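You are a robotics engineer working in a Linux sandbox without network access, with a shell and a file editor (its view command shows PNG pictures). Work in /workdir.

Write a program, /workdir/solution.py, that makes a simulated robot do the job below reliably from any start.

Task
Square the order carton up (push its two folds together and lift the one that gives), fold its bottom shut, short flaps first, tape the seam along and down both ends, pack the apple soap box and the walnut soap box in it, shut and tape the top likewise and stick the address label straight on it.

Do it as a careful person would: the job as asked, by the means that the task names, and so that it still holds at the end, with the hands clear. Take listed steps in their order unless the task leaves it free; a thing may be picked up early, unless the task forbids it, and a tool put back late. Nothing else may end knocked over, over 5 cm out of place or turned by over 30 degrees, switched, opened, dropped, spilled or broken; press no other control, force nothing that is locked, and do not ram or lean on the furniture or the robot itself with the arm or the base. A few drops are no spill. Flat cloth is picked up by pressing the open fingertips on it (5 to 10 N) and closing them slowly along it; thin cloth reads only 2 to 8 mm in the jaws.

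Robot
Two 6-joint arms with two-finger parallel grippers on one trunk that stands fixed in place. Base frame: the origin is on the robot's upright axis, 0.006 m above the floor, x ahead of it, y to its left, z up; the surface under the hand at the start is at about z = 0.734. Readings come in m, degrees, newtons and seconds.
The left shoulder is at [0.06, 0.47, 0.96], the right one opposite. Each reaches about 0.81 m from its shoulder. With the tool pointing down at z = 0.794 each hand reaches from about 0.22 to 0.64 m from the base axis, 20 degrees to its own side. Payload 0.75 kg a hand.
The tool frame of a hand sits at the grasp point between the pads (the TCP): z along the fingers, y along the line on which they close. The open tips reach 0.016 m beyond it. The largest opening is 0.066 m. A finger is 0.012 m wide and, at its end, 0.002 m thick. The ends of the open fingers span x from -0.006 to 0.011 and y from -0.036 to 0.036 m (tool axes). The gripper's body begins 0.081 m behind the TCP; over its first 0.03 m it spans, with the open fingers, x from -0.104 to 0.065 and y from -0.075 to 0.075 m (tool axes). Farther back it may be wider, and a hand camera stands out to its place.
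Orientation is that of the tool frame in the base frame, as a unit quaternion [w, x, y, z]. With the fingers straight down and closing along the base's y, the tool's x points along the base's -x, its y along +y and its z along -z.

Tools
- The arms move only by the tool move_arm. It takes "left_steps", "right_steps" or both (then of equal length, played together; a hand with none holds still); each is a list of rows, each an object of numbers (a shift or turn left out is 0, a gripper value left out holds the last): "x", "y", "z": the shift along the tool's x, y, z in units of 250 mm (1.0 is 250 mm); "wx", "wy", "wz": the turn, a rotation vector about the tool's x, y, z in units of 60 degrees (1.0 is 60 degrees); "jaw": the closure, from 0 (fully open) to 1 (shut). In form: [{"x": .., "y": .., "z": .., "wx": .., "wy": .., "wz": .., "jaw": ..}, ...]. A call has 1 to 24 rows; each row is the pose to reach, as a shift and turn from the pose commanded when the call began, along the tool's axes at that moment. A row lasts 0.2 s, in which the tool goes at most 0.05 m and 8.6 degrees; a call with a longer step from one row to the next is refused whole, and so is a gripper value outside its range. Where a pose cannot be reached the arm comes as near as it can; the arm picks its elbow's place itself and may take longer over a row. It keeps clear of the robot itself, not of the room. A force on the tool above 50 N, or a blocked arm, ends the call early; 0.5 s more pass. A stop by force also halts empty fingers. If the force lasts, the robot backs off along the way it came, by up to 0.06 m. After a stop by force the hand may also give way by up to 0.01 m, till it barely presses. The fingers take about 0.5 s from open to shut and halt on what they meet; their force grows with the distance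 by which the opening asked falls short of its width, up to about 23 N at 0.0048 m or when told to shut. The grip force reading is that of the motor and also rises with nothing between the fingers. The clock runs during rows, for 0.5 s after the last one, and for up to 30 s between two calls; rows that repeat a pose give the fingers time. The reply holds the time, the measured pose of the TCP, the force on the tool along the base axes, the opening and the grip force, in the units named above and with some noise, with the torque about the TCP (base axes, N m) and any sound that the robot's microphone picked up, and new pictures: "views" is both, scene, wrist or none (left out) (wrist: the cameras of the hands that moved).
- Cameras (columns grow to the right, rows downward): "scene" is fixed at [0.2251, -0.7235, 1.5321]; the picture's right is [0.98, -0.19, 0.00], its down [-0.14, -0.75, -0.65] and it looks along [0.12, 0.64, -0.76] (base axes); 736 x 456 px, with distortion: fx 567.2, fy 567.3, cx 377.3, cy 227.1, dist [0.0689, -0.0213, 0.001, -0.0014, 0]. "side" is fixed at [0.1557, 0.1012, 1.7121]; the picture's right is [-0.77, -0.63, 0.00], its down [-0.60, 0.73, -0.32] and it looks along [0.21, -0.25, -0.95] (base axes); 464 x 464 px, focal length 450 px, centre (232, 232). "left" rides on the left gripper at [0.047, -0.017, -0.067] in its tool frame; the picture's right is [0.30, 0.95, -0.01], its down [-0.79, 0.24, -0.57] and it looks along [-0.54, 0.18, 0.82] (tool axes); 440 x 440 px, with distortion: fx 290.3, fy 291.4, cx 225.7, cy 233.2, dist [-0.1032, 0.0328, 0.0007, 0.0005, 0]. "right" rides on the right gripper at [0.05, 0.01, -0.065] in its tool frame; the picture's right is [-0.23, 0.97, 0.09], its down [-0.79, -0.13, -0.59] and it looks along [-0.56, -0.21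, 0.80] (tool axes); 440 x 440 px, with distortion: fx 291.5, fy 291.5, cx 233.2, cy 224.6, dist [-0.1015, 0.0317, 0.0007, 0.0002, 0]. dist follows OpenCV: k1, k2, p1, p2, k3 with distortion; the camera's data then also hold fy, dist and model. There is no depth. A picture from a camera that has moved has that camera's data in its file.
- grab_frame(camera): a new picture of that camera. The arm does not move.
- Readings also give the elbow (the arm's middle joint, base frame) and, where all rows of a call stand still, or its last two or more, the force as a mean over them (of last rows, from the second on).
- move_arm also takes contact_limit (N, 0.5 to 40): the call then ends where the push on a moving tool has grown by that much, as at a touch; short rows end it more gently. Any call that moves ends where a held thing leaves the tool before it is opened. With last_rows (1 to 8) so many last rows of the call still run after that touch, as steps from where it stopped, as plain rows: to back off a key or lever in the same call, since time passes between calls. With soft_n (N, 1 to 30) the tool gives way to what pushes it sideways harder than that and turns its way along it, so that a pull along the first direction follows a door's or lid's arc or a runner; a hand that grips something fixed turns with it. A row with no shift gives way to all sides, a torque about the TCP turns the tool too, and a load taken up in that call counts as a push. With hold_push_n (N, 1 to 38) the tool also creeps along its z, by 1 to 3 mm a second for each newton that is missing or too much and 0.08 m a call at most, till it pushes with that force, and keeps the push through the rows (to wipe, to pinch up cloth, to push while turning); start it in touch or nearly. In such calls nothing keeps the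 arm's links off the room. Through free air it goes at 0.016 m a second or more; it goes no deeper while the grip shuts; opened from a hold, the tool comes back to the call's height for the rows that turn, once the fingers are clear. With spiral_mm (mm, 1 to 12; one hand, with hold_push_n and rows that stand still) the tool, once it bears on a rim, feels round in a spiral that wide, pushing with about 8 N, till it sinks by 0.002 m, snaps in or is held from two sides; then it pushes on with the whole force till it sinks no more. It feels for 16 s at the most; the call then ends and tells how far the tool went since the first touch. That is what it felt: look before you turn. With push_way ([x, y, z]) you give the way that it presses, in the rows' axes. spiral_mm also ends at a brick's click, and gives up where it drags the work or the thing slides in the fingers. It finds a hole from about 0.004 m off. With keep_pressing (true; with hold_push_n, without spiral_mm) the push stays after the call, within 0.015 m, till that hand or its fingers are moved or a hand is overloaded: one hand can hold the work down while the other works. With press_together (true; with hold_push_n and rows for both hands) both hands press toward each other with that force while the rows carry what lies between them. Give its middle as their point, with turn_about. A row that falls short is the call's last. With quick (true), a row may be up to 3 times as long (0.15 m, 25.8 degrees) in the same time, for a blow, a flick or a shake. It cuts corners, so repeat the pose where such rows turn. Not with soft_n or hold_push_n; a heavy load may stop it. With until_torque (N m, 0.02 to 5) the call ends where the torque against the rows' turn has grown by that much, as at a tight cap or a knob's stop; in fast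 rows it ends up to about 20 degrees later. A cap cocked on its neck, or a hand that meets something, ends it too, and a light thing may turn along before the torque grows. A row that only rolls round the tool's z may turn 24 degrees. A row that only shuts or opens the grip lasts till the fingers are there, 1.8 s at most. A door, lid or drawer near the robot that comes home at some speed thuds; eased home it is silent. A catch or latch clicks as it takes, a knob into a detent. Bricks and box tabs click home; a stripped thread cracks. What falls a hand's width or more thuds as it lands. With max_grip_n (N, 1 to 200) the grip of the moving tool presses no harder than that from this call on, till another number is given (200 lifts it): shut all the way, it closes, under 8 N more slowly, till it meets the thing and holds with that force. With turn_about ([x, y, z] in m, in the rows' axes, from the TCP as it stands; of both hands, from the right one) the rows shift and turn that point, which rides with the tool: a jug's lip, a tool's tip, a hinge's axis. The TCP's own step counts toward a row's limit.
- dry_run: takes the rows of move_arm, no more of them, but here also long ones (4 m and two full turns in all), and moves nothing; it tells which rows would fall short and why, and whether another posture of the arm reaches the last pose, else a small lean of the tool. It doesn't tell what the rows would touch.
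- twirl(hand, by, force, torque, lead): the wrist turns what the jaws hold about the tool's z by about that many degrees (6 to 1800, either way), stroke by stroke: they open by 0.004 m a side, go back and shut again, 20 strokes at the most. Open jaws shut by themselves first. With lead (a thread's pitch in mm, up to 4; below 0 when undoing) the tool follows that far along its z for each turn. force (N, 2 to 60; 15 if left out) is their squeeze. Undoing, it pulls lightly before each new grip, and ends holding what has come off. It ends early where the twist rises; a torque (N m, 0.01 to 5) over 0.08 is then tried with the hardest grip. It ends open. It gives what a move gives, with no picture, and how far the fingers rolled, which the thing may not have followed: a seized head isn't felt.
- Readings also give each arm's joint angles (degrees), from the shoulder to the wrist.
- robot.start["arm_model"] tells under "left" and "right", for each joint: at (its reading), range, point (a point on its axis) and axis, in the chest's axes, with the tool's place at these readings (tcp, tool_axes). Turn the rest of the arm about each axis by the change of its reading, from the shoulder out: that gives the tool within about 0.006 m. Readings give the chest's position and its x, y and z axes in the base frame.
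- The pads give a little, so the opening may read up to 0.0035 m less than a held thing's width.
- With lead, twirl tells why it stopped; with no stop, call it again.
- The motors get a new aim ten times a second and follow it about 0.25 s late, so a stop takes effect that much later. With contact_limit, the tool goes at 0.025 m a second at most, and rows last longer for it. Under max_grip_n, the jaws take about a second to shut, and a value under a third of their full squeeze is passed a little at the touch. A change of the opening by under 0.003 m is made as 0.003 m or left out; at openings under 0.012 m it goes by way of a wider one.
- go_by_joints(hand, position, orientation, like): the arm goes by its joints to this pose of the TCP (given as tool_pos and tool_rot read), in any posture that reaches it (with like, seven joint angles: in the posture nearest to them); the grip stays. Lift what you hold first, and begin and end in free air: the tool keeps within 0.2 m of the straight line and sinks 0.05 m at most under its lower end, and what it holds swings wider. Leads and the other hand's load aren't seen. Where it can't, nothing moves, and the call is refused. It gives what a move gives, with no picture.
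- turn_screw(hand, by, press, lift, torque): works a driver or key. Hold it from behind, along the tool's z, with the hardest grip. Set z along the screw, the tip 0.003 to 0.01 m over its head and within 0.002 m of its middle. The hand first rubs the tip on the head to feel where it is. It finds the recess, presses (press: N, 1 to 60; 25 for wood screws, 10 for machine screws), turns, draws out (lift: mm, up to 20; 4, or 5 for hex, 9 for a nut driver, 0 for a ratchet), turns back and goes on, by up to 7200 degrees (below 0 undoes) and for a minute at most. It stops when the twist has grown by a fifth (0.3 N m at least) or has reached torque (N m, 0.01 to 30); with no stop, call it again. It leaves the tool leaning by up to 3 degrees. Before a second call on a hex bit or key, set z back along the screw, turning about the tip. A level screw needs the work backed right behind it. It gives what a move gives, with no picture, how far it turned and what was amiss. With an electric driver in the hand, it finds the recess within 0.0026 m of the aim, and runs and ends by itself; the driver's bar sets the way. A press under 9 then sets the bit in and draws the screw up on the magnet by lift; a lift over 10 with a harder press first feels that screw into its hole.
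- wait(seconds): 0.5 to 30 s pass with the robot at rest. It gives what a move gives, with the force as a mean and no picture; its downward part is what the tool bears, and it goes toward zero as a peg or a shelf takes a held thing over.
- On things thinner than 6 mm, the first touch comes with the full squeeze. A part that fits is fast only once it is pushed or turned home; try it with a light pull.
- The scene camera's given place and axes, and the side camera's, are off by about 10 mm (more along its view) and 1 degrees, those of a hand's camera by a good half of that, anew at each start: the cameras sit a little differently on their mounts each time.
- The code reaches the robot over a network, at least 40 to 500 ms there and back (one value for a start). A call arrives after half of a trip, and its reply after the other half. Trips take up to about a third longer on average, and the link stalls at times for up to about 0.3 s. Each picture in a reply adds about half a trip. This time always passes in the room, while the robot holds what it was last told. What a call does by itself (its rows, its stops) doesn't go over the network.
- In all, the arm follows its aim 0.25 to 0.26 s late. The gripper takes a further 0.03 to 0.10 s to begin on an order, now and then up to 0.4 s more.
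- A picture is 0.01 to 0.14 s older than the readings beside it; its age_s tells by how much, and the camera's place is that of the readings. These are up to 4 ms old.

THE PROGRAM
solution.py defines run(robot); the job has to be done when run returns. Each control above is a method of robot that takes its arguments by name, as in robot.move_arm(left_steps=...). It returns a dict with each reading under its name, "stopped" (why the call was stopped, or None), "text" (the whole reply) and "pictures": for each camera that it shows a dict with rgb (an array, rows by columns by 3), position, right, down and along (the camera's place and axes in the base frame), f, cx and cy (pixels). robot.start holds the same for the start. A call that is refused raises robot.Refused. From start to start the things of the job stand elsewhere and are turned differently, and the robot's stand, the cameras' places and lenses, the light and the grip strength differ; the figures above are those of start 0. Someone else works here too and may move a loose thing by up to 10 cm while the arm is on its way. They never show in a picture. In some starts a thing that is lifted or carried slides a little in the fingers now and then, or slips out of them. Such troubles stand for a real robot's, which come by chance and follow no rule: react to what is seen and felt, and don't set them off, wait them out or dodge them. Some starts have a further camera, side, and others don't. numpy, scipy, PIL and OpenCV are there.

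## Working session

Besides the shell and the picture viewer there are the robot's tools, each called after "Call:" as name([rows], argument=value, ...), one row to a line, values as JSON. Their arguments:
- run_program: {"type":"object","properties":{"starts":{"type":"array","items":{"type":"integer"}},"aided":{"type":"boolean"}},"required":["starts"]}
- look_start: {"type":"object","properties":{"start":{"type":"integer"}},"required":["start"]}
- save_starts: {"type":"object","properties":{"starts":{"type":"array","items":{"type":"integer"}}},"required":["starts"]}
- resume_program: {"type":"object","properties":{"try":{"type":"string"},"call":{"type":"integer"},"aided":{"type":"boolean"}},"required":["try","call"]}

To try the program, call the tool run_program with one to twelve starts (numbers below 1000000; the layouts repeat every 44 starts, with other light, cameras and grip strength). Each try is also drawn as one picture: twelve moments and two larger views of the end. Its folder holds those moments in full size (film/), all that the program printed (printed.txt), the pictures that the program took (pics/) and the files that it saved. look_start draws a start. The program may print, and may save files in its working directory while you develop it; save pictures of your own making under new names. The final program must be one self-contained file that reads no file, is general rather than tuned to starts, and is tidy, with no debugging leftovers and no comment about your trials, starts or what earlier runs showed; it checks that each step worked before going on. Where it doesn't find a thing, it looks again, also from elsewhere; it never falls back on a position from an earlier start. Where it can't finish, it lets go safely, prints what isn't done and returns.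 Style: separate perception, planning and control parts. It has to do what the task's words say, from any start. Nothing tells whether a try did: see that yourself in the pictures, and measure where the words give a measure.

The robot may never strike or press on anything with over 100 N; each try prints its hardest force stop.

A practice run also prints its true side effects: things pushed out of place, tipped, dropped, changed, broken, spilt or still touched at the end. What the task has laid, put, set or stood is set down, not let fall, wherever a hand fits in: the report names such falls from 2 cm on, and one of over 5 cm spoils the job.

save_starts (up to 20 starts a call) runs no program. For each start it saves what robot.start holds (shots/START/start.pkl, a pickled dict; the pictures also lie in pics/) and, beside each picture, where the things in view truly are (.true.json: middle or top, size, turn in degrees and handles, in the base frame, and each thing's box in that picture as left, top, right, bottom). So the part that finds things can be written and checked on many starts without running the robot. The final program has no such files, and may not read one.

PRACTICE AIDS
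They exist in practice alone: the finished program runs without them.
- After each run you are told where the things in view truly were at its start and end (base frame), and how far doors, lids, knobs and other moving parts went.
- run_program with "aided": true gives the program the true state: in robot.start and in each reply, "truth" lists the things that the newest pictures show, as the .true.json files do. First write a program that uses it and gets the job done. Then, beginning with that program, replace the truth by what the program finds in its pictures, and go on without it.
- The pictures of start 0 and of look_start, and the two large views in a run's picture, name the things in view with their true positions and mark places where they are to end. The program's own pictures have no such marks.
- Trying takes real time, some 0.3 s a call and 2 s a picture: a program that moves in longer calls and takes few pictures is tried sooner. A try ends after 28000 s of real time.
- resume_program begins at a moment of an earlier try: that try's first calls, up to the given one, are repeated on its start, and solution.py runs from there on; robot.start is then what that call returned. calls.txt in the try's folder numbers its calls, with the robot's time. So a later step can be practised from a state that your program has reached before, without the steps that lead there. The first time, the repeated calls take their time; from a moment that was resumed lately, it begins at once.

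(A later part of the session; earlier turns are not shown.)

```bash
cd /workdir && wc -l src/*.py && grep -n "TROUBLE\|STEP\|Trouble" runs/100_start89/dbg.txt | head -30
```

```text
   178 src/10_geometry.py
   104 src/20_robot.py
   234 src/30_vision.py
   214 src/40_things.py
   282 src/50_perception.py
   263 src/60_planning.py
   130 src/65_skills.py
   273 src/66_skills2.py
   205 src/68_places.py
   194 src/70_control.py
   241 src/80_job.py
   376 src/85_steps.py
    21 src/90_run.py
  2715 total
33:137 291s TROUBLE Trouble('no place to square the carton up') ['square', 'make_room', 'squaring_plan']
42:154 326s TROUBLE Trouble('no place to square the carton up') ['square', 'make_room', 'squaring_plan']
51:167 347s TROUBLE Trouble('no place to square the carton up') ['square', 'make_room', 'squaring_plan']
60:180 367s TROUBLE Trouble('no place to square the carton up') ['square', 'make_room', 'squaring_plan']
69:193 388s TROUBLE Trouble('no place to square the carton up') ['square', 'make_room', 'squaring_plan']
88:    raise Trouble("no place to square the carton up")
89:sol.Trouble: no place to square the carton up
```

```bash
cd /workdir && cat src/85_steps.py
```

```text
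class Job(Worker):
    """The steps of the job. Each looks, plans, acts and checks what came of it."""

    gun_home = held = None  # where the tape gun lay at first, and how it sits in the hand
    pinch = None  # how the fingers sit on the label
    nudged = False  # the feeder is pushed once at most, so that it stays about where it stood

    def steps(self):
        return [("find the things", self.survey),
                ("make room", self.make_room),
                ("square the carton up", self.square),
                ("stand it bottom up", self.stand_up),
                ("fold the bottom's short flaps", partial(self.fold, SHORT)),
                ("shut and tape the bottom", self.shut),
                ("turn the carton over", self.turn_over),
                ("pack the apple soap box", partial(self.pack, "apple", -1)),
                ("pack the walnut soap box", partial(self.pack, "walnut", 1)),
                ("fold the top's short flaps", partial(self.fold, SHORT)),
                ("shut and tape the top", self.shut),
                ("lay the label on the carton", self.lay_label),
                ("press the label on", self.press_label),
                ("leave the tape gun as it lay", self.restore_gun)]

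    def recover(self):
        """After a step has gone wrong: bring the hands clear, see anew how everything stands, and tidy up."""
        self.let_go()
        if self.planner.table_edge is not None:
            self.things["carton"] = with_flaps_found(self.track("carton"), SHORT + LONG, self.views)
            for name in set(self.things) - {"carton", "leaflet"}:
                if name in Soap.tints and self.things["carton"].below and self.packed(name):
                    del self.things[name]
                else:
                    self.track(name)
            self.tidy()

    def shift(self, name, plan):
        """Push, drag or carry a thing as planned."""
        self.park(*set(HANDS) - set(plan.hands))
        motion, hand = self.reach(f"move the {name}", name, plan.make, **only(plan.choice)), plan.hands[0]
        if name == "gun":
            self.gun_home = self.gun_home or self.things["gun"]
        self.arms.play(motion, 0)
        self.arms.true_up(plan.hands)
        if plan.make is moving:
            self.take_hold(hand, name)
        self.arms.play(motion, 1)
        ST(*plan.hands)  #D
        if plan.make is moving:
            self.arms.release(hand, motion.keys[-1].gap[0])
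        else:
            self.arms.catch_up(plan.hands)
            ST(*plan.hands)  #D
        self.arms.play(motion, 2)
        self.track_after(name, motion)

    def tidy(self, *motions):
        """Put the loose things where they are to hand, and out of the way of the work and of these motions."""
        zones = [self.planner.swept(motion) for motion in motions]
        for _ in range(8):
            name, plan = next(((name, plan) for name, plan in tidying_plans(self.planner, zones) if plan), (None, None))
            if not plan:
                break
            self.shift(name, plan)
        D("astray", [name for name in LOOSE if name in self.things and not well_placed(self.planner, name, self.things[name], zones, 0.01)].__repr__())  #D
        self.park(*HANDS)

    def nudge_feeder(self):
        plan = not self.nudged and nudging_plan(self.planner, self.things["feeder"])
        if plan:
            self.nudged = True
            self.shift("feeder", plan)

    def make_room(self):
        for _ in range(6):
            motions = squaring_plan(self.planner.without(*LOOSE), self.things["carton"])
            D("plan", [m.cost for m in motions], motions[-1].keys[0].work.T[0, :2, 3], azimuth(motions[-1].keys[0].work.T[0, :3, 0]))  #D
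            self.tidy(*motions)
            if motions[0].make is squaring:
                return self.nudge_feeder()
            self.shift("carton", motions[0])
        raise Trouble("the flat carton doesn't get to where it can be squared up")

    def square(self):
        raised = 0.0
        for _ in range(6):
            carton = self.things["carton"]
            if carton.corner > 66:
                return
            flat = carton.corner < 10
            if flat and not self.planner.best_on("carton", carton, **SQUARING):
                self.make_room()
            motion = self.reach("square the carton up", "carton", raised=[raised if flat else -0.005], **SQUARING)
            self.arms.play(motion, 0)
            self.arms.true_up(HANDS, 0.0008)
            self.arms.play(motion, 1)
            wider = self.arms.spread()
            D("-- wider", wider); ST(); self.look(); TR()  #D
            raised += 0.002 * np.sign(wider)
            if flat and not -0.009 < wider < 0.013:  # the pad has slid over the carton, or has lifted all of it
                self.arms.play(motion, 1, back=True)
                self.arms.play(self.arms.here(HANDS).to(force=0, rows=3).by(np.outer([-0.02, 0.02], carton.T[:3, 0]), step=0.007).by(0.05 * UP))
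                self.track("carton", *HANDS, corner=10)
                continue
            self.arms.play(motion, 2)
            self.arms.wait(6)
            D("-- over"); ST(); self.look(); TR()  #D
            self.arms.play(motion, 3)
            self.track_after("carton", motion, corner=80)
            TR(); CK("sq%d" % _)  #D
        raise Trouble("the carton doesn't stay open")

    def turn_carton(self, station, after, way):
        goal = station.find(self.planner, self.things["carton"], after, way)
        motion = self.reach("turn the carton", "carton", goal=[goal], **way)
        for phase in range(4):
            self.arms.play(motion, phase)
            D("  spread", self.arms.spread())  #D
            if self.arms.spread() < -0.02:
                raise Trouble("the carton is not between the hands")
        self.arms.play(motion, 4)
        self.things["carton"] = goal
        self.track("carton", *HANDS)

    def bring(self, station):
        for _ in range(4):
            carton = self.things["carton"]
            if station.cost(self.planner, carton) < np.inf:
                return
            goal = station.find(self.planner, carton, carton, SLIDING)
            self.shift("carton", self.planner.best_on("carton", carton, goal=[goal], **SLIDING))
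            D("slid", goal.place[:2], goal.yaw, "err", (self.things["carton"].place - goal.place)[:2] * 1e3, self.things["carton"].yaw - goal.yaw)  #D
        raise Trouble("the carton doesn't get to where it is needed")

    def stand_up(self):
        if isinstance(self.things["carton"], LyingCarton):
            for _ in range(3):
                carton = self.things["carton"]
                plan = not can_stand_up(self.planner, carton) and shoving_plan(self.planner, carton)
                if not plan:
                    break
                self.shift("carton", plan)
            self.turn_carton(FOLDING_STATION, Carton(0, 0, 0, carton.table), STANDING_UP)

    def turn_over(self):
        if not self.things["carton"].below:
            self.bring(FLIPPING_STATION)
            self.turn_carton(PACKING_STATION, flipped(self.things["carton"]), dict(LIFTING, turn=(180, -180)))

    def hard_enough(self, motion):
        """A folding motion that has begun, with as much force as the creases turn out to need."""
        hard, choice = 1.0, motion.choice
        while self.arms.spread(2) > 0.006 + 0.002 * len(choice["flaps"]):
            hard += 0.3
            if hard > 2:
                self.arms.play(motion, 0, 1, back=True)
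                raise Trouble("a flap doesn't give")
            motion = folding(self.things["carton"], hard=hard, **choice)
            self.arms.play(motion.end_of(1))
            D("  harder", hard, self.arms.spread(2))  #D
        return motion

    def fold(self, flaps):
        """Fold the short flaps in together, or the long ones in turn."""
        station, rest, enough = (FOLDING_STATION, 90, 81) if flaps == SHORT else (SHUTTING_STATION, 54, 42)
        for _ in range(6):
            standing = tuple(flap for flap in flaps if self.things["carton"].flaps[flap] < enough)[:1 + (flaps == SHORT)]
            if not standing:
                return
            self.bring(station)
            motion = self.reach("fold the flaps", "carton", **FOLDING[standing])
            self.arms.play(motion, 0)
            self.arms.true_up(HANDS)
            self.arms.play(motion, 1)
            ST(); self.look(); TR(); D("  spread", self.arms.spread())  #D
            motion = self.hard_enough(motion)
            self.arms.play(motion, 2)
            self.arms.wait(4)
            ST(); self.look(); TR()  #D
            self.arms.play(motion, 3)
            self.things["carton"] = self.things["carton"].folded(standing, rest)
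            self.things["carton"] = with_flaps_found(self.track("carton", *HANDS), flaps, self.views)
            D("flaps", self.things["carton"].flaps); TR()  #D
        raise Trouble("the flaps don't stay folded")

    def measure_gun(self):
        """The left hand looks how the tape gun sits in the right one."""
        held, ahead = self.held.changed(tool=self.arms.pose("right")), seam_of(self.things["carton"])[1]
        for _ in range(3):
            views = [self.look_at("left", apply(held.T, Gun.roll), (0.25, 0.34), 0.15, unit(-ahead - 0.75 * held.T[:3, 2] - 0.7 * UP))] + self.look()
            found = max((refine(other, views, (9, 6, 4, 2, 1.3, 1), y=0.005, aside=0.003) for other in turned(held.moved((0, 0), 14), 21, 7)),
                        key=lambda other: evidence(other, views))
            D("held", found.x, found.y, found.yaw, found.aside, [np.round(agreement(found, [v]), 2) for v in views], resemblance(found, views)); DRAW("held", views, found)  #D
            if "red tape gun" in PX.fresh: D("  true middle", (apply(inverse(found.T), PX.truth["red tape gun"]["centre"]) * 1e3 - 29 * UP).round())  #D
            if convincing(found, views):
                self.held = found.changed(tool=np.eye(4), x=found.x - 0.003)  # it creeps out of the fingers a little
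                self.arms.load["right"] = self.held.solids()
                return
        raise Trouble("the tape gun doesn't sit right in the hand")

    def stroke(self, *without):
        strokes = alternatives(carton=[self.things["carton"]], held=[self.held], pull=[1.2], **TAPING)
        return self.planner.choose("tape the seam", strokes, ["carton", *without], margin=0)

    def restore_gun(self):
        for _ in range(3):
            gun = self.things["gun"]
            if np.linalg.norm(gun.place - self.gun_home.place) < 0.032 and abs(wrap(gun.yaw - self.gun_home.yaw)) < 20:
                return self.park("right")
            plan = moving_plan(self.planner, "gun", close_to(self.gun_home))
            if plan:
                self.shift("gun", plan)
        raise Trouble("the tape gun doesn't get back to its place")

    def stick(self, stroke):
        """Begin the taping stroke, and again with more force, till the tape is heard to unwind."""
        for firm in (5.5, 6.3, 7.0):
            stroke.choice["firm"], self.arms.heard = firm, ""
            motion = taping(**stroke.choice)
            self.arms.start(motion)
            self.arms.play(motion, 0)
            if "rip" in self.arms.heard:
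                return
        raise Trouble("the tape doesn't stick")

    def roll(self, stroke, *phases):
        """Play phases of the taping stroke. Where the roller falls behind, give it more room at an edge, or else pull harder."""
        for phase in phases:
            self.arms.heard, caught = "", False
            for attempt in range(5):
                motion = taping(**stroke.choice)
                keys = [key for key in motion.keys if key.phase == phase]
                self.arms.play(motion if not attempt or phase == 4 and caught else motion.end_of(phase), phase)
                before, wanted, now = (apply(T @ inverse(self.held.grip), Gun.roller) for T in (keys[-2].T[0], keys[-1].T[0], self.arms.pose("right")))
                behind = (wanted - now) @ unit(wanted - before)
                top, a = seam_of(self.things["carton"]); D("  roller", phase, (np.array([a, UP, np.cross(UP, a)]) @ (now - top) * 1e3).round(), "behind", behind, "pull", stroke.choice["pull"])  #D
                if behind < 0.005:
                    break
                caught = behind > {1: 0.008, 2: np.inf, 3: 0.008, 4: 0.03}[phase]
                self.held.x -= 0.004 * caught
                stroke.choice["pull"] += 0.3 if caught else min(100 * behind, 1.5)
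            else:
                raise Trouble("the tape gun's roller doesn't get on")
            if "snap" in self.arms.heard and phase in (2, 3) or "rip" not in self.arms.heard:
                raise Trouble("the tape doesn't run off in one piece")

    def tape(self):
        """With the gun at the far end, the left hand shuts the flaps; it makes way when the tape holds them."""
        self.approach(self.stroke())
        self.arms.true_up(["right"])
        self.measure_gun()
        astride = self.reach("hold the flaps down", "carton", **HOLDING_ASTRIDE)
        self.arms.play(astride, 0)
        self.things["carton"] = self.things["carton"].folded()
        carton = self.track("carton", "left")
        stroke = self.stroke("left")
        beside = self.planner.keeping_clear(self.planner.swept(stroke, work=False))
        aside = beside.choose("hold the carton", alternatives(carton=[carton], **HOLDING_ASIDE), ["carton", "right"], margin=0)
        self.stick(stroke)
        self.roll(stroke, 1, 2)
        self.look("left"); TR()  #D
        self.arms.play(astride, 1)
        self.approach(aside)
        self.arms.true_up(["left"])
        self.arms.play(aside, 0)
        self.roll(stroke, 3, 4)
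        self.things["carton"] = carton.folded().changed(taped=True)
        self.arms.play(stroke, 5)
        self.arms.play(stroke, 6)
        self.arms.play(aside, 1)

    def sees_tape(self, hand):
        """The hand looks, from up to three places, whether the tape runs down the end wall on its side."""
        carton = self.things["carton"]
        wall = carton.walls()[wall_for(hand, carton, SHORT)]
        seen = any(shows_tape(wall, self.look_at(hand, apply(wall, 0.02 * UP), (0.16, 0.3), 0.25, unit(wall[:3, 1] - 0.8 * UP))) for _ in range(3))
        self.park(hand)
        return seen

    def shut(self):
        if not self.things["carton"].taped:
            self.fold(LONG)
            self.bring(TAPING_STATION)
            self.park("left")
            CK("long%d" % STEP[0])  #D
            self.take("gun", **TAKING_GUN)
            _, gun, grip = self.carried["right"]
            self.gun_home, self.held = self.gun_home or gun, HeldGun(np.degrees(np.arcsin(grip[0, 2])))
            self.tape()
            self.let_go()
            self.track("gun")
        if not all(map(self.sees_tape, HANDS)):
            self.things["carton"] = self.things["carton"].changed(taped=False)
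            raise Trouble("the tape doesn't run down both ends")

    def packed(self, name):
        """Look into the carton from above: does this soap box lie in it?"""
        carton = self.things["carton"]
        return lies_in(carton, Soap.tints[name], self.look_at("left", carton.place, (0.3, 0.36), 0.04))

    def pack(self, name, slot):
        if name not in self.things:
            return
        self.bring(PACKING_STATION)
        self.park("right")
        self.take(name, **TAKING_SOAP)
        self.look("left")  #D
        motion = self.reach("reach into the carton", "carton", hand=["left"], slot=[slot], **PACKING)
        self.arms.play(motion, 0)
        ST("left"); self.look("left"); TR()  #D
        soap = self.carried.pop("left")[1]
        self.arms.release("left")
        self.arms.play(motion, 1)
        if not self.packed(name):
            self.things[name] = soap
            raise Trouble(f"the {name} soap box is not in the carton")

    def take_label(self):
        self.track("carton")
        self.bring(LABEL_STATION)
        self.park("right")
        motion = self.reach("take the label", "feeder", **TAKING_LABEL)
        self.arms.play(motion, 0)
        self.arms.true_up(["left"])
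        self.arms.grip("left")
        self.arms.play(motion, 1)
        self.pinch = label_grip(motion.choice["swing"], motion.choice["roll"])
        self.arms.carry("left", Label.local_solids.at(inverse(self.pinch) @ about(0 * X, X, -SAG) @ pose(Label.length / 2 * Y)), 0)

    def measure_label(self, bend):
        """The right hand looks how the label sits in the left one, which holds it at this slope."""
        tool = self.arms.pose("left")
        T = self.arms.load["left"].at(tool).T[0]
        expected = Label(*T[:2, 3], azimuth(T[:3, 0]), T[2, 3]).changed(slope=bend + SAG)
        variants = [variant.changed(droop=droop) for variant in turned(expected, 24, 4) for droop in spread(8, 8)]
        for _ in range(3):
            views = [self.look_at("right", T[:3, 3], (0.2, 0.3), 0.15, unit(-T[:3, 2] - UP))] + self.look()
            label = locate(variants, views, (0.02, 0.02), 0.005, table=0.005, slope=6, droop=6)
            CMP("label", label, views)  #D
            if resemblance(label, views) > 0.4:
                self.pinch = inverse(label.changed(droop=0).T @ pose(-Label.length / 2 * Y, rotation(X, label.slope - bend))) @ tool
                return
        self.arms.release("left")
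        raise Trouble("the label is not in the hand")

    def lay_label(self):
        """The right hand holds the label's far end down while the left fingers come off its glue."""
        if self.arms.free("left"):
            self.take_label()
        choice = self.reach("lay the label on the carton", "carton", grip=[self.pinch], **LAYING_LABEL).choice
        self.measure_label(choice["bend"])
        carton = self.track("carton", "right")
        motion = laying_label(carton, **dict(choice, grip=self.pinch))
        self.arms.start(motion)
        self.arms.play(motion, 0)
        spots = [(0.045 * choice["way"], 0.04), (0.025 * choice["way"], 0.04)]
        press = self.planner.choose("hold the label down", alternatives(carton=[carton], hand=["right"], spots=[spots], **PRESSING), ["carton"])
        self.approach(press)
        self.arms.play(press, 0)
        self.arms.carry("left", Boxes(), 0)
        self.arms.play(motion, 1)
        self.arms.play(press, 1)

    def press_label(self):
        self.park("left")
        spots = [(way * along, gap) for way, gap in ((1, 0.018), (-1, 0.052)) for along in spread(0.048, 0.016)]
        self.arms.play(self.reach("press the label on", "carton", hand=["right"], spots=[spots], **PRESSING))
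        top, ahead = seam_of(self.things["carton"])
        self.look_at("right", top, (0.24, 0.3), 0.1)
        carton = self.track("carton", "right")
        label = follow(Label(*top[:2], carton.yaw + 90, top[2]), self.views, wide=0)
        CMP("label", label, self.views)  #D
        self.park("right")
        if not convincing(label, self.views) or abs(wrap(label.yaw - carton.yaw, 90)) > 6:
            raise Trouble("the label doesn't lie straight on the carton")
```

```bash
cd /workdir && cat src/60_planning.py src/65_skills.py
```

```text
# ======================================================================================
# Planning: motions, the choice among them, and ways through free air
# ======================================================================================

JOINT_COST = np.array([1.0, 1.0, 1.0, 0.6, 0.7, 0.6])
ROOM_WALLS = Boxes.spanning((0.82, 1, -1.2, 1, 0.5, 2), (-0.5, 1, 0.6, 0.8, 0.5, 2))


def headroom(q):
    """How many degrees the joints are from their limits and the arm from full stretch."""
    room = np.minimum((q - LIMITS[:, 0]).min(-1), (LIMITS[:, 1] - q).min(-1))
    return np.nan_to_num(np.minimum(np.degrees(room), np.degrees(q[..., 2]) - 24), nan=-99)


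class Motion:
    """What one hand or both are to do, as a series of keys in one or more phases.

    A key holds, for each hand, its pose T, its opening and the force with which it pushes; the pace at which the key
    is approached (step and turn for a row, least number of rows); and work, the thing that is handled, as boxes.
    """

    def __init__(self, hands, T, gap, work=Boxes(), force=0.0, cost=0.0):
        self.hands = (hands,) if isinstance(hands, str) else tuple(hands)
        self.keys, self.phase, self.cost, self.breadth = [], 0, cost, 0.0
        self.q, self.make, self.choice, self.grip, self.load, self.around = None, None, None, None, {}, Boxes()
        self.to(T, gap, force, work)

    def to(self, T=None, gap=None, force=None, work=None, step=0.02, turn=6, rows=1, carry=False):
        """Go on to a further key; what is left out stays as it was. With carry, the work moves with the first hand."""
        count, last = len(self.hands), self.keys[-1] if self.keys else None
        T = last.T if T is None else np.reshape(T, (count, 4, 4))
        gap = last.gap if gap is None else np.broadcast_to(gap, count)
        force = last.force if force is None else np.broadcast_to(force, (count, 3))
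        work = last.work if work is None else work
        way = steps(last.T, T, 0.04, 20) if last else [T]
        for part, poses in zip(np.arange(1, len(way) + 1) / len(way), way):
            self.keys.append(SimpleNamespace(
                T=poses, gap=gap, force=force if part == 1 else last.force + part * (force - last.force), phase=self.phase,
                work=work.at(poses[0] @ inverse(last.T[0])) if carry else work, step=step, turn=turn, rows=rows))
        return self

    def by(self, shift, **how):
        return self.to(shifted(self.keys[-1].T, shift), **how)

    def then(self):
        """Begin the next phase."""
        self.phase += 1
        return self

    def end_of(self, phase):
        """A motion that goes straight to where this phase ends."""
        other = copy.copy(self)
        other.keys = [key for key in self.keys if key.phase == phase][-1:]
        return other

    def series(self, name):
        return np.array([getattr(key, name) for key in self.keys])

    def gaps(self):
        """The openings, which are no narrower than what is held."""
        return np.maximum(self.series("gap"), self.breadth)

    def work(self):
        return Boxes(np.array([key.work.T for key in self.keys]), self.keys[0].work.half)


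def alternatives(make, *things, **choices):
    """The motions that make gives for these things, for every combination of the choices."""
    for values in product(*choices.values()):
        choice = dict(zip(choices, values))
        motion = make(*things, **choice)
        if motion:
            motion.make, motion.choice = make, choice
            yield motion


def only(choice):
    """A choice that has been made, in the form of choices."""
    return {name: [value] for name, value in choice.items()}


def path_over(nodes, free):
    """A free path from the first posture to the second by way of the others, whose links are checked only when needed."""
    def line(i, j):
        return np.linspace(nodes[i], nodes[j], int(np.degrees(np.linalg.norm(nodes[j] - nodes[i])) / 3) + 2)

    @lru_cache(None)
    def linked(i, j):
        return free(line(i, j)).all()

    cost = (((nodes[:, None] - nodes) * JOINT_COST) ** 2).sum(2) + 0.01
    for _ in range(150):
        onward, way = shortest_path(cost, "D", indices=1, return_predecessors=True)[1], [0]
        if onward[0] < 0:
            break
        while way[-1] != 1 and linked(way[-1], onward[way[-1]]):
            way.append(onward[way[-1]])
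        if way[-1] == 1:
            path, i = [nodes[:1]], 0
            while i != 1:
                j = next(j for j in way[::-1] if linked(i, j))
                path, i = path + [line(i, j)[1:]], j
            return np.vstack(path)
        cost[way[-1], onward[way[-1]]] = cost[onward[way[-1]], way[-1]] = np.inf
    return None


class Planner:
    """Chooses among motions, and finds ways to them, that keep the arms clear of the room, the things and each other."""

    def __init__(self, arms, things):
        self.arms, self.things = arms, things
        self.random = np.random.default_rng(0)
        self.table_edge = None

    def on_table(self, points):
        """How far all the points lie inside the table's edge."""
        return apply(inverse(self.table_edge), points)[..., 0].min()

    def furniture(self, without=()):
        return sum((thing.solids() for name, thing in self.things.items() if name not in without), STAND + ROOM_WALLS)

    def obstacles(self, moving, without=()):
        table = Boxes.spanning((0, 1, -1.2, 1, 0.5, self.things["carton"].table))
        return sum((self.arms.boxes(hand) for hand in HANDS if hand not in (*moving, *without)), self.furniture(without) + table)

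    def postures(self, motion):
        """Choose how each wrist is bent. Gives the cost of that, which is infinite where the arm can't follow."""
        T, total = motion.series("T"), 0.0
        motion.q = []
        for k, hand in enumerate(motion.hands):
            both = [self.arms.models[hand].backward(T[:, k], flipped) for flipped in (False, True)]
            costs = [np.inf, np.inf]
            for flipped, q in enumerate(both):
                room, jump = headroom(q).min(), abs(np.diff(q, axis=0)).max(initial=0)
                if room > 3 and jump < 0.9:
                    travel = np.linalg.norm((q[0] - self.arms.goal[hand]) * JOINT_COST)
                    costs[flipped] = 0.05 * max(15 - room, 0) + max(jump - 0.5, 0) + 0.15 * travel
            flipped = int(costs[1] < costs[0])
            motion.q.append(both[flipped])
            total += min(costs)
        return total

    def tightness(self, motion, obstacles, furniture, margin):
        """The cost of the narrow places on a motion, which is infinite where it would hit something."""
        gaps, count = motion.gaps(), len(motion.hands)
        work, load = motion.work(), {**self.arms.load, **motion.load}
        whole, bodies = ([self.arms.models[hand].boxes(motion.q[k], gaps[:, k], tips, load[hand] if tips or not len(work.half) else Boxes())
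                          for k, hand in enumerate(motion.hands)] for tips in (True, False))
        room = min(min(bodies[k].clearance(obstacles).min(), whole[k].clearance(furniture + motion.around).min()) for k in range(count))
        if count == 2 and room > margin:
            room = min(room, whole[0].clearance(whole[1]).min() - 0.005)
        if room < margin:
            return np.inf
        near = min(body.clearance(work, 0.02).min() for body in bodies)
        swept = work.clearance(furniture, 0.03)
        if near < 0 or swept.min() < min(0.008, swept[0] - 0.002):
            return np.inf
        return 40 * max(margin + 0.025 - room, 0) + 60 * max(0.012 - near, 0) + 40 * (0.03 - swept.min())

    def feasible(self, motions, without=(), margin=0.005, only_better=False):
        """The motions that can be done, with their costs completed; the things named don't count as obstacles."""
        obstacles = {hands: self.obstacles(hands, without) for hands in (HANDS[:1], HANDS[1:], HANDS)}
        furniture, best = self.furniture(without), np.inf
        for motion in sorted(motions, key=lambda motion: motion.cost):
            if motion.cost < best:
                motion.cost += self.postures(motion)
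            if motion.cost < best:
                motion.cost += self.tightness(motion, obstacles[motion.hands], furniture, margin)
            if motion.cost < best:
                best = motion.cost if only_better else best
                yield motion

    def options(self, name, thing, make, **choices):
        """The alternatives of a motion. Where each hand has its styles, only the best of either hand are paired."""
        if isinstance(choices.get("styles", [{}])[0], dict):
            yield from alternatives(make, thing, **choices)
            return
        styles = choices.pop("styles")
        for values in product(*choices.values()):
            choice, best = {key: [value] for key, value in zip(choices, values)}, []
            for hand in HANDS:
                alone = alternatives(make, thing, styles=[{hand: style} for style in styles] * all(best), **choice)
                best.append([motion.choice["styles"] for motion in sorted(self.feasible(alone, (name, *HANDS)), key=lambda m: m.cost)[:4]])
            yield from alternatives(make, thing, styles=[{**left, **right} for left, right in product(*best)], **choice)

    def best(self, motions, without=(), margin=0.005):
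        return min(self.feasible(motions, without, margin, only_better=True), key=lambda motion: motion.cost, default=None)

    def best_on(self, name, thing, margin=0.005, **skill):
        """The best motion on a thing, if there is one, given that a hand that isn't needed is out of the way."""
        return self.best(self.options(name, thing, **skill), (name, *HANDS), margin)

    def choose(self, purpose, motions, without=(), margin=0.005):
        motion = self.best(motions, without, margin)
        if not motion:
            raise Trouble("no way to " + purpose)
        return motion

    def swept(self, motion, work=True):
        """The space that arms and work take up, key by key."""
        arms = zip(motion.hands, motion.q, motion.gaps().T)
        return sum((self.arms.models[hand].boxes(q, gap, load=motion.load.get(hand, Boxes())) for hand, q, gap in arms),
                   motion.work() if work else Boxes())

    def given(self, **things):
        """A planner for which these things are there, or are so."""
        other = copy.copy(self)
        other.things = dict(self.things, **things)
        return other

    def without(self, *names):
        other = copy.copy(self)
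        other.things = {name: thing for name, thing in self.things.items() if name not in names}
        return other

    def keeping_clear(self, zone):
        """A planner that also avoids a swept space."""
        boxes = Boxes(zone.T.reshape(-1, 4, 4), np.tile(zone.half, (len(zone.T), 1)))
        return self.given(zone=Thing(0, 0, 0, 0).changed(local_solids=boxes))

    def route(self, hand, goal, gap):
        """A path in joint space: straight if that is free, else over a random road map, with less margin if need be."""
        model, obstacles = self.arms.models[hand], self.obstacles([hand])
        ends = np.array([self.arms.goal[hand], goal])

        def room(q):
            return model.boxes(q, gap, load=self.arms.load[hand]).clearance(obstacles)

        def free(q):
            away = np.linalg.norm((q[:, None] - ends) * JOINT_COST, axis=2)
            return room(q) >= np.minimum(margin, (room_at_ends - 0.003 + margin * away).min(1))

        room_at_ends = room(ends)
        for count, margin in ((0, 0.035), (200, 0.035), (500, 0.025), (800, 0.015)):
            along = np.clip(self.random.uniform(-0.5, 1.5, (count, 1)) + self.random.normal(0, 0.2, (count, 6)), 0, 1)
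            aside = self.random.normal([0, -0.6, -0.1, 0, 0, 0], [0.5, 0.3, 0.35, 0.4, 0.5, 0.3], (count, 6)) * (0.8 + count / 700)
            lifts = pose(self.random.normal(UP, 0.5, (count // 6, 3)) * self.random.uniform(0.02, 0.3, (count // 6, 1)))
            nodes = np.vstack([ends[0] + (goal - ends[0]) * along + self.random.uniform(0, 1, (count, 1)) * aside,
                               *(model.backward(lifts @ model.forward(q), q[4] < -model.offsets[4]) for q in ends)])
            nodes = np.vstack([ends, nodes[headroom(nodes) > 4]])
            path = path_over(nodes[free(nodes)], free)
            if path is not None:
                return path
        raise Trouble(f"no free way for the {hand} arm")

    def retreat(self, hand):
        """A short, straight motion that gains the hand as much room as it can."""
        T, model = self.arms.target(hand), self.arms.models[hand]
        ways = unit([-T[:3, 2], *product((-1, 0, 1), (-1, 0, 1), (0.2, 1, 3))])
        q = model.backward(shifted(T, np.multiply.outer((0.01, 0.03, 0.06), ways)), self.arms.flipped(hand))
        room = model.boxes(np.nan_to_num(q), self.arms.opening(hand), load=self.arms.load[hand]).clearance(self.obstacles([hand]))
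        gains = np.where(headroom(q) > 0, room, -1).sum(0) + 0.005 * ways[:, 2]
        return self.arms.here(hand).by(0.06 * ways[gains.argmax()], step=0.008)

    def viewpoints(self, hand, mount, target, distances, slant=0.5, count=150, way=-UP):
        """Poses from which the hand's camera looks at the target, past its fingers and roughly this way."""
        for _ in range(count):
            sight = unit(self.random.normal(0, slant, 3) * [1, 1, 0] + way)
            camera = pose(target - sight * self.random.uniform(*distances), axes(sight, heading(self.random.uniform(0, 360))))
            yield Motion(hand, camera @ pose(R=spin(0, -0.15)) @ inverse(mount), OPEN, cost=0.6 * np.linalg.norm(sight - way) / slant)


# ======================================================================================
# Planning: the motions of the job
# ======================================================================================

def tool_at(point, R, aside=0.0):
    """The tool's pose when the point lies at its fingertips, so far aside along its y."""
    return pose(point - R @ [0, aside, TIP], R)


def leaning(toward, degrees):
    """The direction of fingers that point down while the hand leans this way."""
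    return -UP * cos(degrees) - toward * sin(degrees)


def backed(T, distance):
    return T @ pose(-distance * UP)


def moving(thing, hand, side, lean, goal, height, tilt=0, turn=0, along=0.0):
    """The fingers take a soap box, or the tape gun's handle, across its width, so far along from the usual place.

    The hand leans toward its shoulder; it may also tilt across, and stand turned against the thing, which then gives way.
    Phases: down to it; over to the goal; up again.
    """
    ahead, across = (axis * np.sign(axis @ (Arm(hand).shoulder - thing.place)) for axis in thing.T[:3, :2].T)
    spot = apply(thing.T, thing.hold) + along * ahead
    grasp, twisted = tool_at(spot, axes(leaning(ahead, lean) - across * sin(tilt), side * across)), about(spot, UP, turn)
    there, pull = goal.T @ inverse(thing.T) @ grasp, thing.drag * unit(goal.place - thing.place + 1e-9)
    cost = goal.cost + 0.005 * abs(lean) + 0.05 * (abs(tilt) + abs(turn)) + 15 * abs(along) + 15 * height
    motion = Motion(hand, shifted(twisted @ grasp, 0.05 * UP), thing.gap, thing.solids(), cost=cost)
    motion.breadth = thing.breadth
    motion.to(twisted @ grasp, work=thing.solids().at(twisted), step=0.012).then().by(height * UP, gap=0, force=pull, step=0.012, carry=True)
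    motion.to(shifted(there, height * UP), step=0.008 if thing.drag else 0.02, carry=True).to(there, force=0, step=0.008, carry=True)
    return motion.then().by(0.05 * UP, gap=thing.gap)


MOVING_GUN = dict(make=moving, hand=["right"], side=(1, -1), lean=(0, 15, 30, -15), tilt=(0, -10), height=[0.002])
MOVING_SOAP_PLAINLY = dict(make=moving, hand=["left"], side=(1, -1), lean=(0, 20, 35), height=[0.008])
MOVING_SOAP = dict(MOVING_SOAP_PLAINLY, hand=HANDS, lean=(0, 20, 35, 50, -25), tilt=(0, 10, -10, -20), turn=(0, 15, -15), along=(0, 0.022, -0.022))


def dragging(soap, hand, lean, swing, roll, goal):
    """Shut fingertips press on a soap box and draw it along the table to the goal. Phases: down; draw; off."""
    spot = soap.place + soap.size[2] * UP
    toward = rotation(UP, swing) @ level(Arm(hand).shoulder - spot)
    touch = tool_at(spot, axes(leaning(toward, lean), roll * toward))
    motion = Motion(hand, shifted(touch, 0.04 * UP), 0, soap.solids(), cost=0.005 * abs(lean))
    motion.by(-0.03 * UP, step=0.012).then().to(touch, step=0.005).to(force=2 * unit(goal.place - soap.place) - 8 * UP, rows=4)
    return motion.by(goal.place - soap.place, step=0.008, carry=True).then().to(force=0, rows=5).by(0.05 * UP)


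DRAGGING = dict(make=dragging, hand=HANDS, lean=(-25, 0, 25, 48), swing=(0, 60, -60), roll=(1, -1))


def sliding(carton, styles, along, goal):
    """The outer pads take the carton between them by its sides, and bring it to the goal just clear of the table, on
    which a fingertip would jam.

    A hand's style is its lean outward, its tilt along the side and its roll. Phases: down beside it; over; off.
    """
    flat, spots = isinstance(carton, LyingCarton), dict(zip(HANDS, carton.sides() + along * carton.T[:3, 1]))
    leftward, above = seam_of(carton)[1], 0.05 if flat else 0.022 + (carton.solids().corners() - spots["left"])[..., 2].max()
    touch, outward, cost = [], np.outer([-Arm(hand).sign for hand in styles], leftward), goal.cost + 3 * abs(along)
    for (hand, (lean, tilt, roll)), out in zip(styles.items(), outward):
        R = rotation(out * cos(lean) - UP * sin(lean) if flat else out, Arm(hand).sign * tilt) @ axes(leaning(out, lean), roll * out)
        touch.append(tool_at(spots[hand] + 0.004 * abs(sin(tilt)) * UP, R, roll * OPEN / 2))
        cost += (0.06 if flat and hand == "right" else 0.01) * (lean - 16) + 0.015 * abs(tilt)
    move, squeeze = goal.T @ inverse(carton.T), 6 if flat else 8
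    motion = Motion(styles, shifted(touch, (0.009 if flat else 0.013) * outward + above * UP), OPEN, carton.solids(), cost=cost)
    motion.by((0.004 - above) * UP, step=0.01).then().by(-0.004 * UP, rows=2).to(shifted(touch, 0.008 * flat * leftward), rows=5)
    motion.to(force=-squeeze * outward, rows=4).by(0.012 * UP, step=0.003)
    outward = outward @ move[:3, :3].T
    motion.to(shifted(move @ touch, 0.012 * UP), force=-squeeze * outward, step=0.007, turn=2, carry=True).then()
    return motion.by(-0.009 * UP, step=0.003).to(force=0, rows=4).by(0.012 * outward + 0.003 * UP, rows=3).by(above * UP)


SLIDING = dict(make=sliding, along=[0], styles=list(product((22, 33), spread(30, 15), (1, -1))))
SLIDING_FLAT = dict(make=sliding, along=(0, -0.1, 0.1), styles=list(product((16, 30, 42), (0, -20, 20, 40), (1, -1))))


def squaring(carton, along, lean, swing, roll, raised=0.0):
    """The left fingertips stop the one fold while a pad of the right hand pushes the other toward it and lifts it.

    The pad pushes on the cut edge of the upper wall, where the flat carton gives. When the walls stand upright, the other
    finger bears on top, so that the table holds the carton and the left hand can make way, and draws them far over:
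    they spring back to about square. Phases: down beside the folds; push and lift a little; on to the end; ease off and go.
    """
    u, v = carton.T[:3, :2].T
    out, upright, widest = rotation(UP, swing) @ -u, 91, max(lean, 44 + 0.2 * swing)

    def key(corner, hard=1.0, clear=0.0, above=0.0, away=0 * UP, on_top=None):
        wider = np.interp(corner, (45, 85), (0, widest - lean))  # the left hand leans out, and moves in to gain room for it
        now = carton.moved((0.003 * wider - 0.005) * u).changed(corner=corner)
        stop = now.place + along * v - (LENGTH / 2 + 0.003) * u + (0.001 + above) * UP + away
        fold = now.place + along * v + (LENGTH / 2 + WIDTH * cos(corner) + clear) * u + (CARD + WIDTH * sin(corner) + above) * UP
        if on_top:
            tilt, gap = on_top
            right = tool_at(fold + CARD * UP - 0.052 * u, axes(leaning(u, tilt), -u), gap / 2)
            push, lift = (np.interp(corner, (upright, 100, 110, 135), newtons) for newtons in ((2, 0.5, 0, -0.5), (-15, -13, -8, -6)))
        else:
            gap = np.interp(corner, (40, 80), (OPEN, 0.054))
            right = tool_at(fold + (0.0004 + raised) * UP, axes(leaning(u, 20), -u), -gap / 2)
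            push = np.interp(corner + 2 * carton.corner, (14, 24, 34, 64), (16, 8, 5, 3))
            lift = np.interp(corner, (20, 30, 60), (2, 1, -0.5))
        down, back = np.interp(corner, (10, 30, 50), (8, 4, 0)) * (not above), np.interp(corner, (40, 50), (0.6, 1)) * push
        return dict(T=[tool_at(stop, axes(leaning(out, lean + wider), roll * out)), right], gap=(0, gap), work=now.solids(),
                    force=[(hard * back * u - down * UP) * (not away.any()), hard * (lift * UP - push * u)])

    motion = Motion(HANDS, **key(carton.corner, 0, 0.015, 0.05), cost=10 * abs(along) + 0.03 * abs(lean - 39) + 0.015 * swing)
    motion.to(**key(carton.corner, 0, 0.015, away=0.004 * UP), step=0.01).then().to(**key(carton.corner, 0, 0.015), rows=3)
    motion.to(**key(carton.corner, 0.25), rows=6).to(**key(carton.corner), rows=7)
    for corner in (5, 10, 20, 30, 40):
        motion.to(**key(max(corner, carton.corner)), step=0.005)
    motion.then()
    for corner in np.linspace(max(50, carton.corner), upright, 4):
        motion.to(**key(corner), step=0.008, turn=3)
    motion.to(**key(upright, 0.6, on_top=(4, 0.054)), rows=5).to(**key(upright, on_top=(4, OPEN)), rows=3)
    for away, step in ((0.012 * (UP - u), 0.004), (0.16 * UP - 0.09 * u, 0.03)):
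        motion.to(**key(upright, away=away, on_top=(0, OPEN)), step=step)
    for corner in np.linspace(upright, 138, 6):
        motion.to(**key(corner, away=away, on_top=(0, OPEN)), step=0.007)
    motion.then()
    for part in np.linspace(0.8, 0, 5):
        motion.to(**key(80 + 55 * part, 0.1 + 0.7 * part, away=away, on_top=(0, OPEN)), step=0.012)
    return motion.by([0 * UP, 0.06 * UP], force=0)


SQUARING = dict(make=squaring, along=(0, -0.03, 0.03), lean=(37, 30, 45), swing=(0, 20), roll=(1, -1))
```

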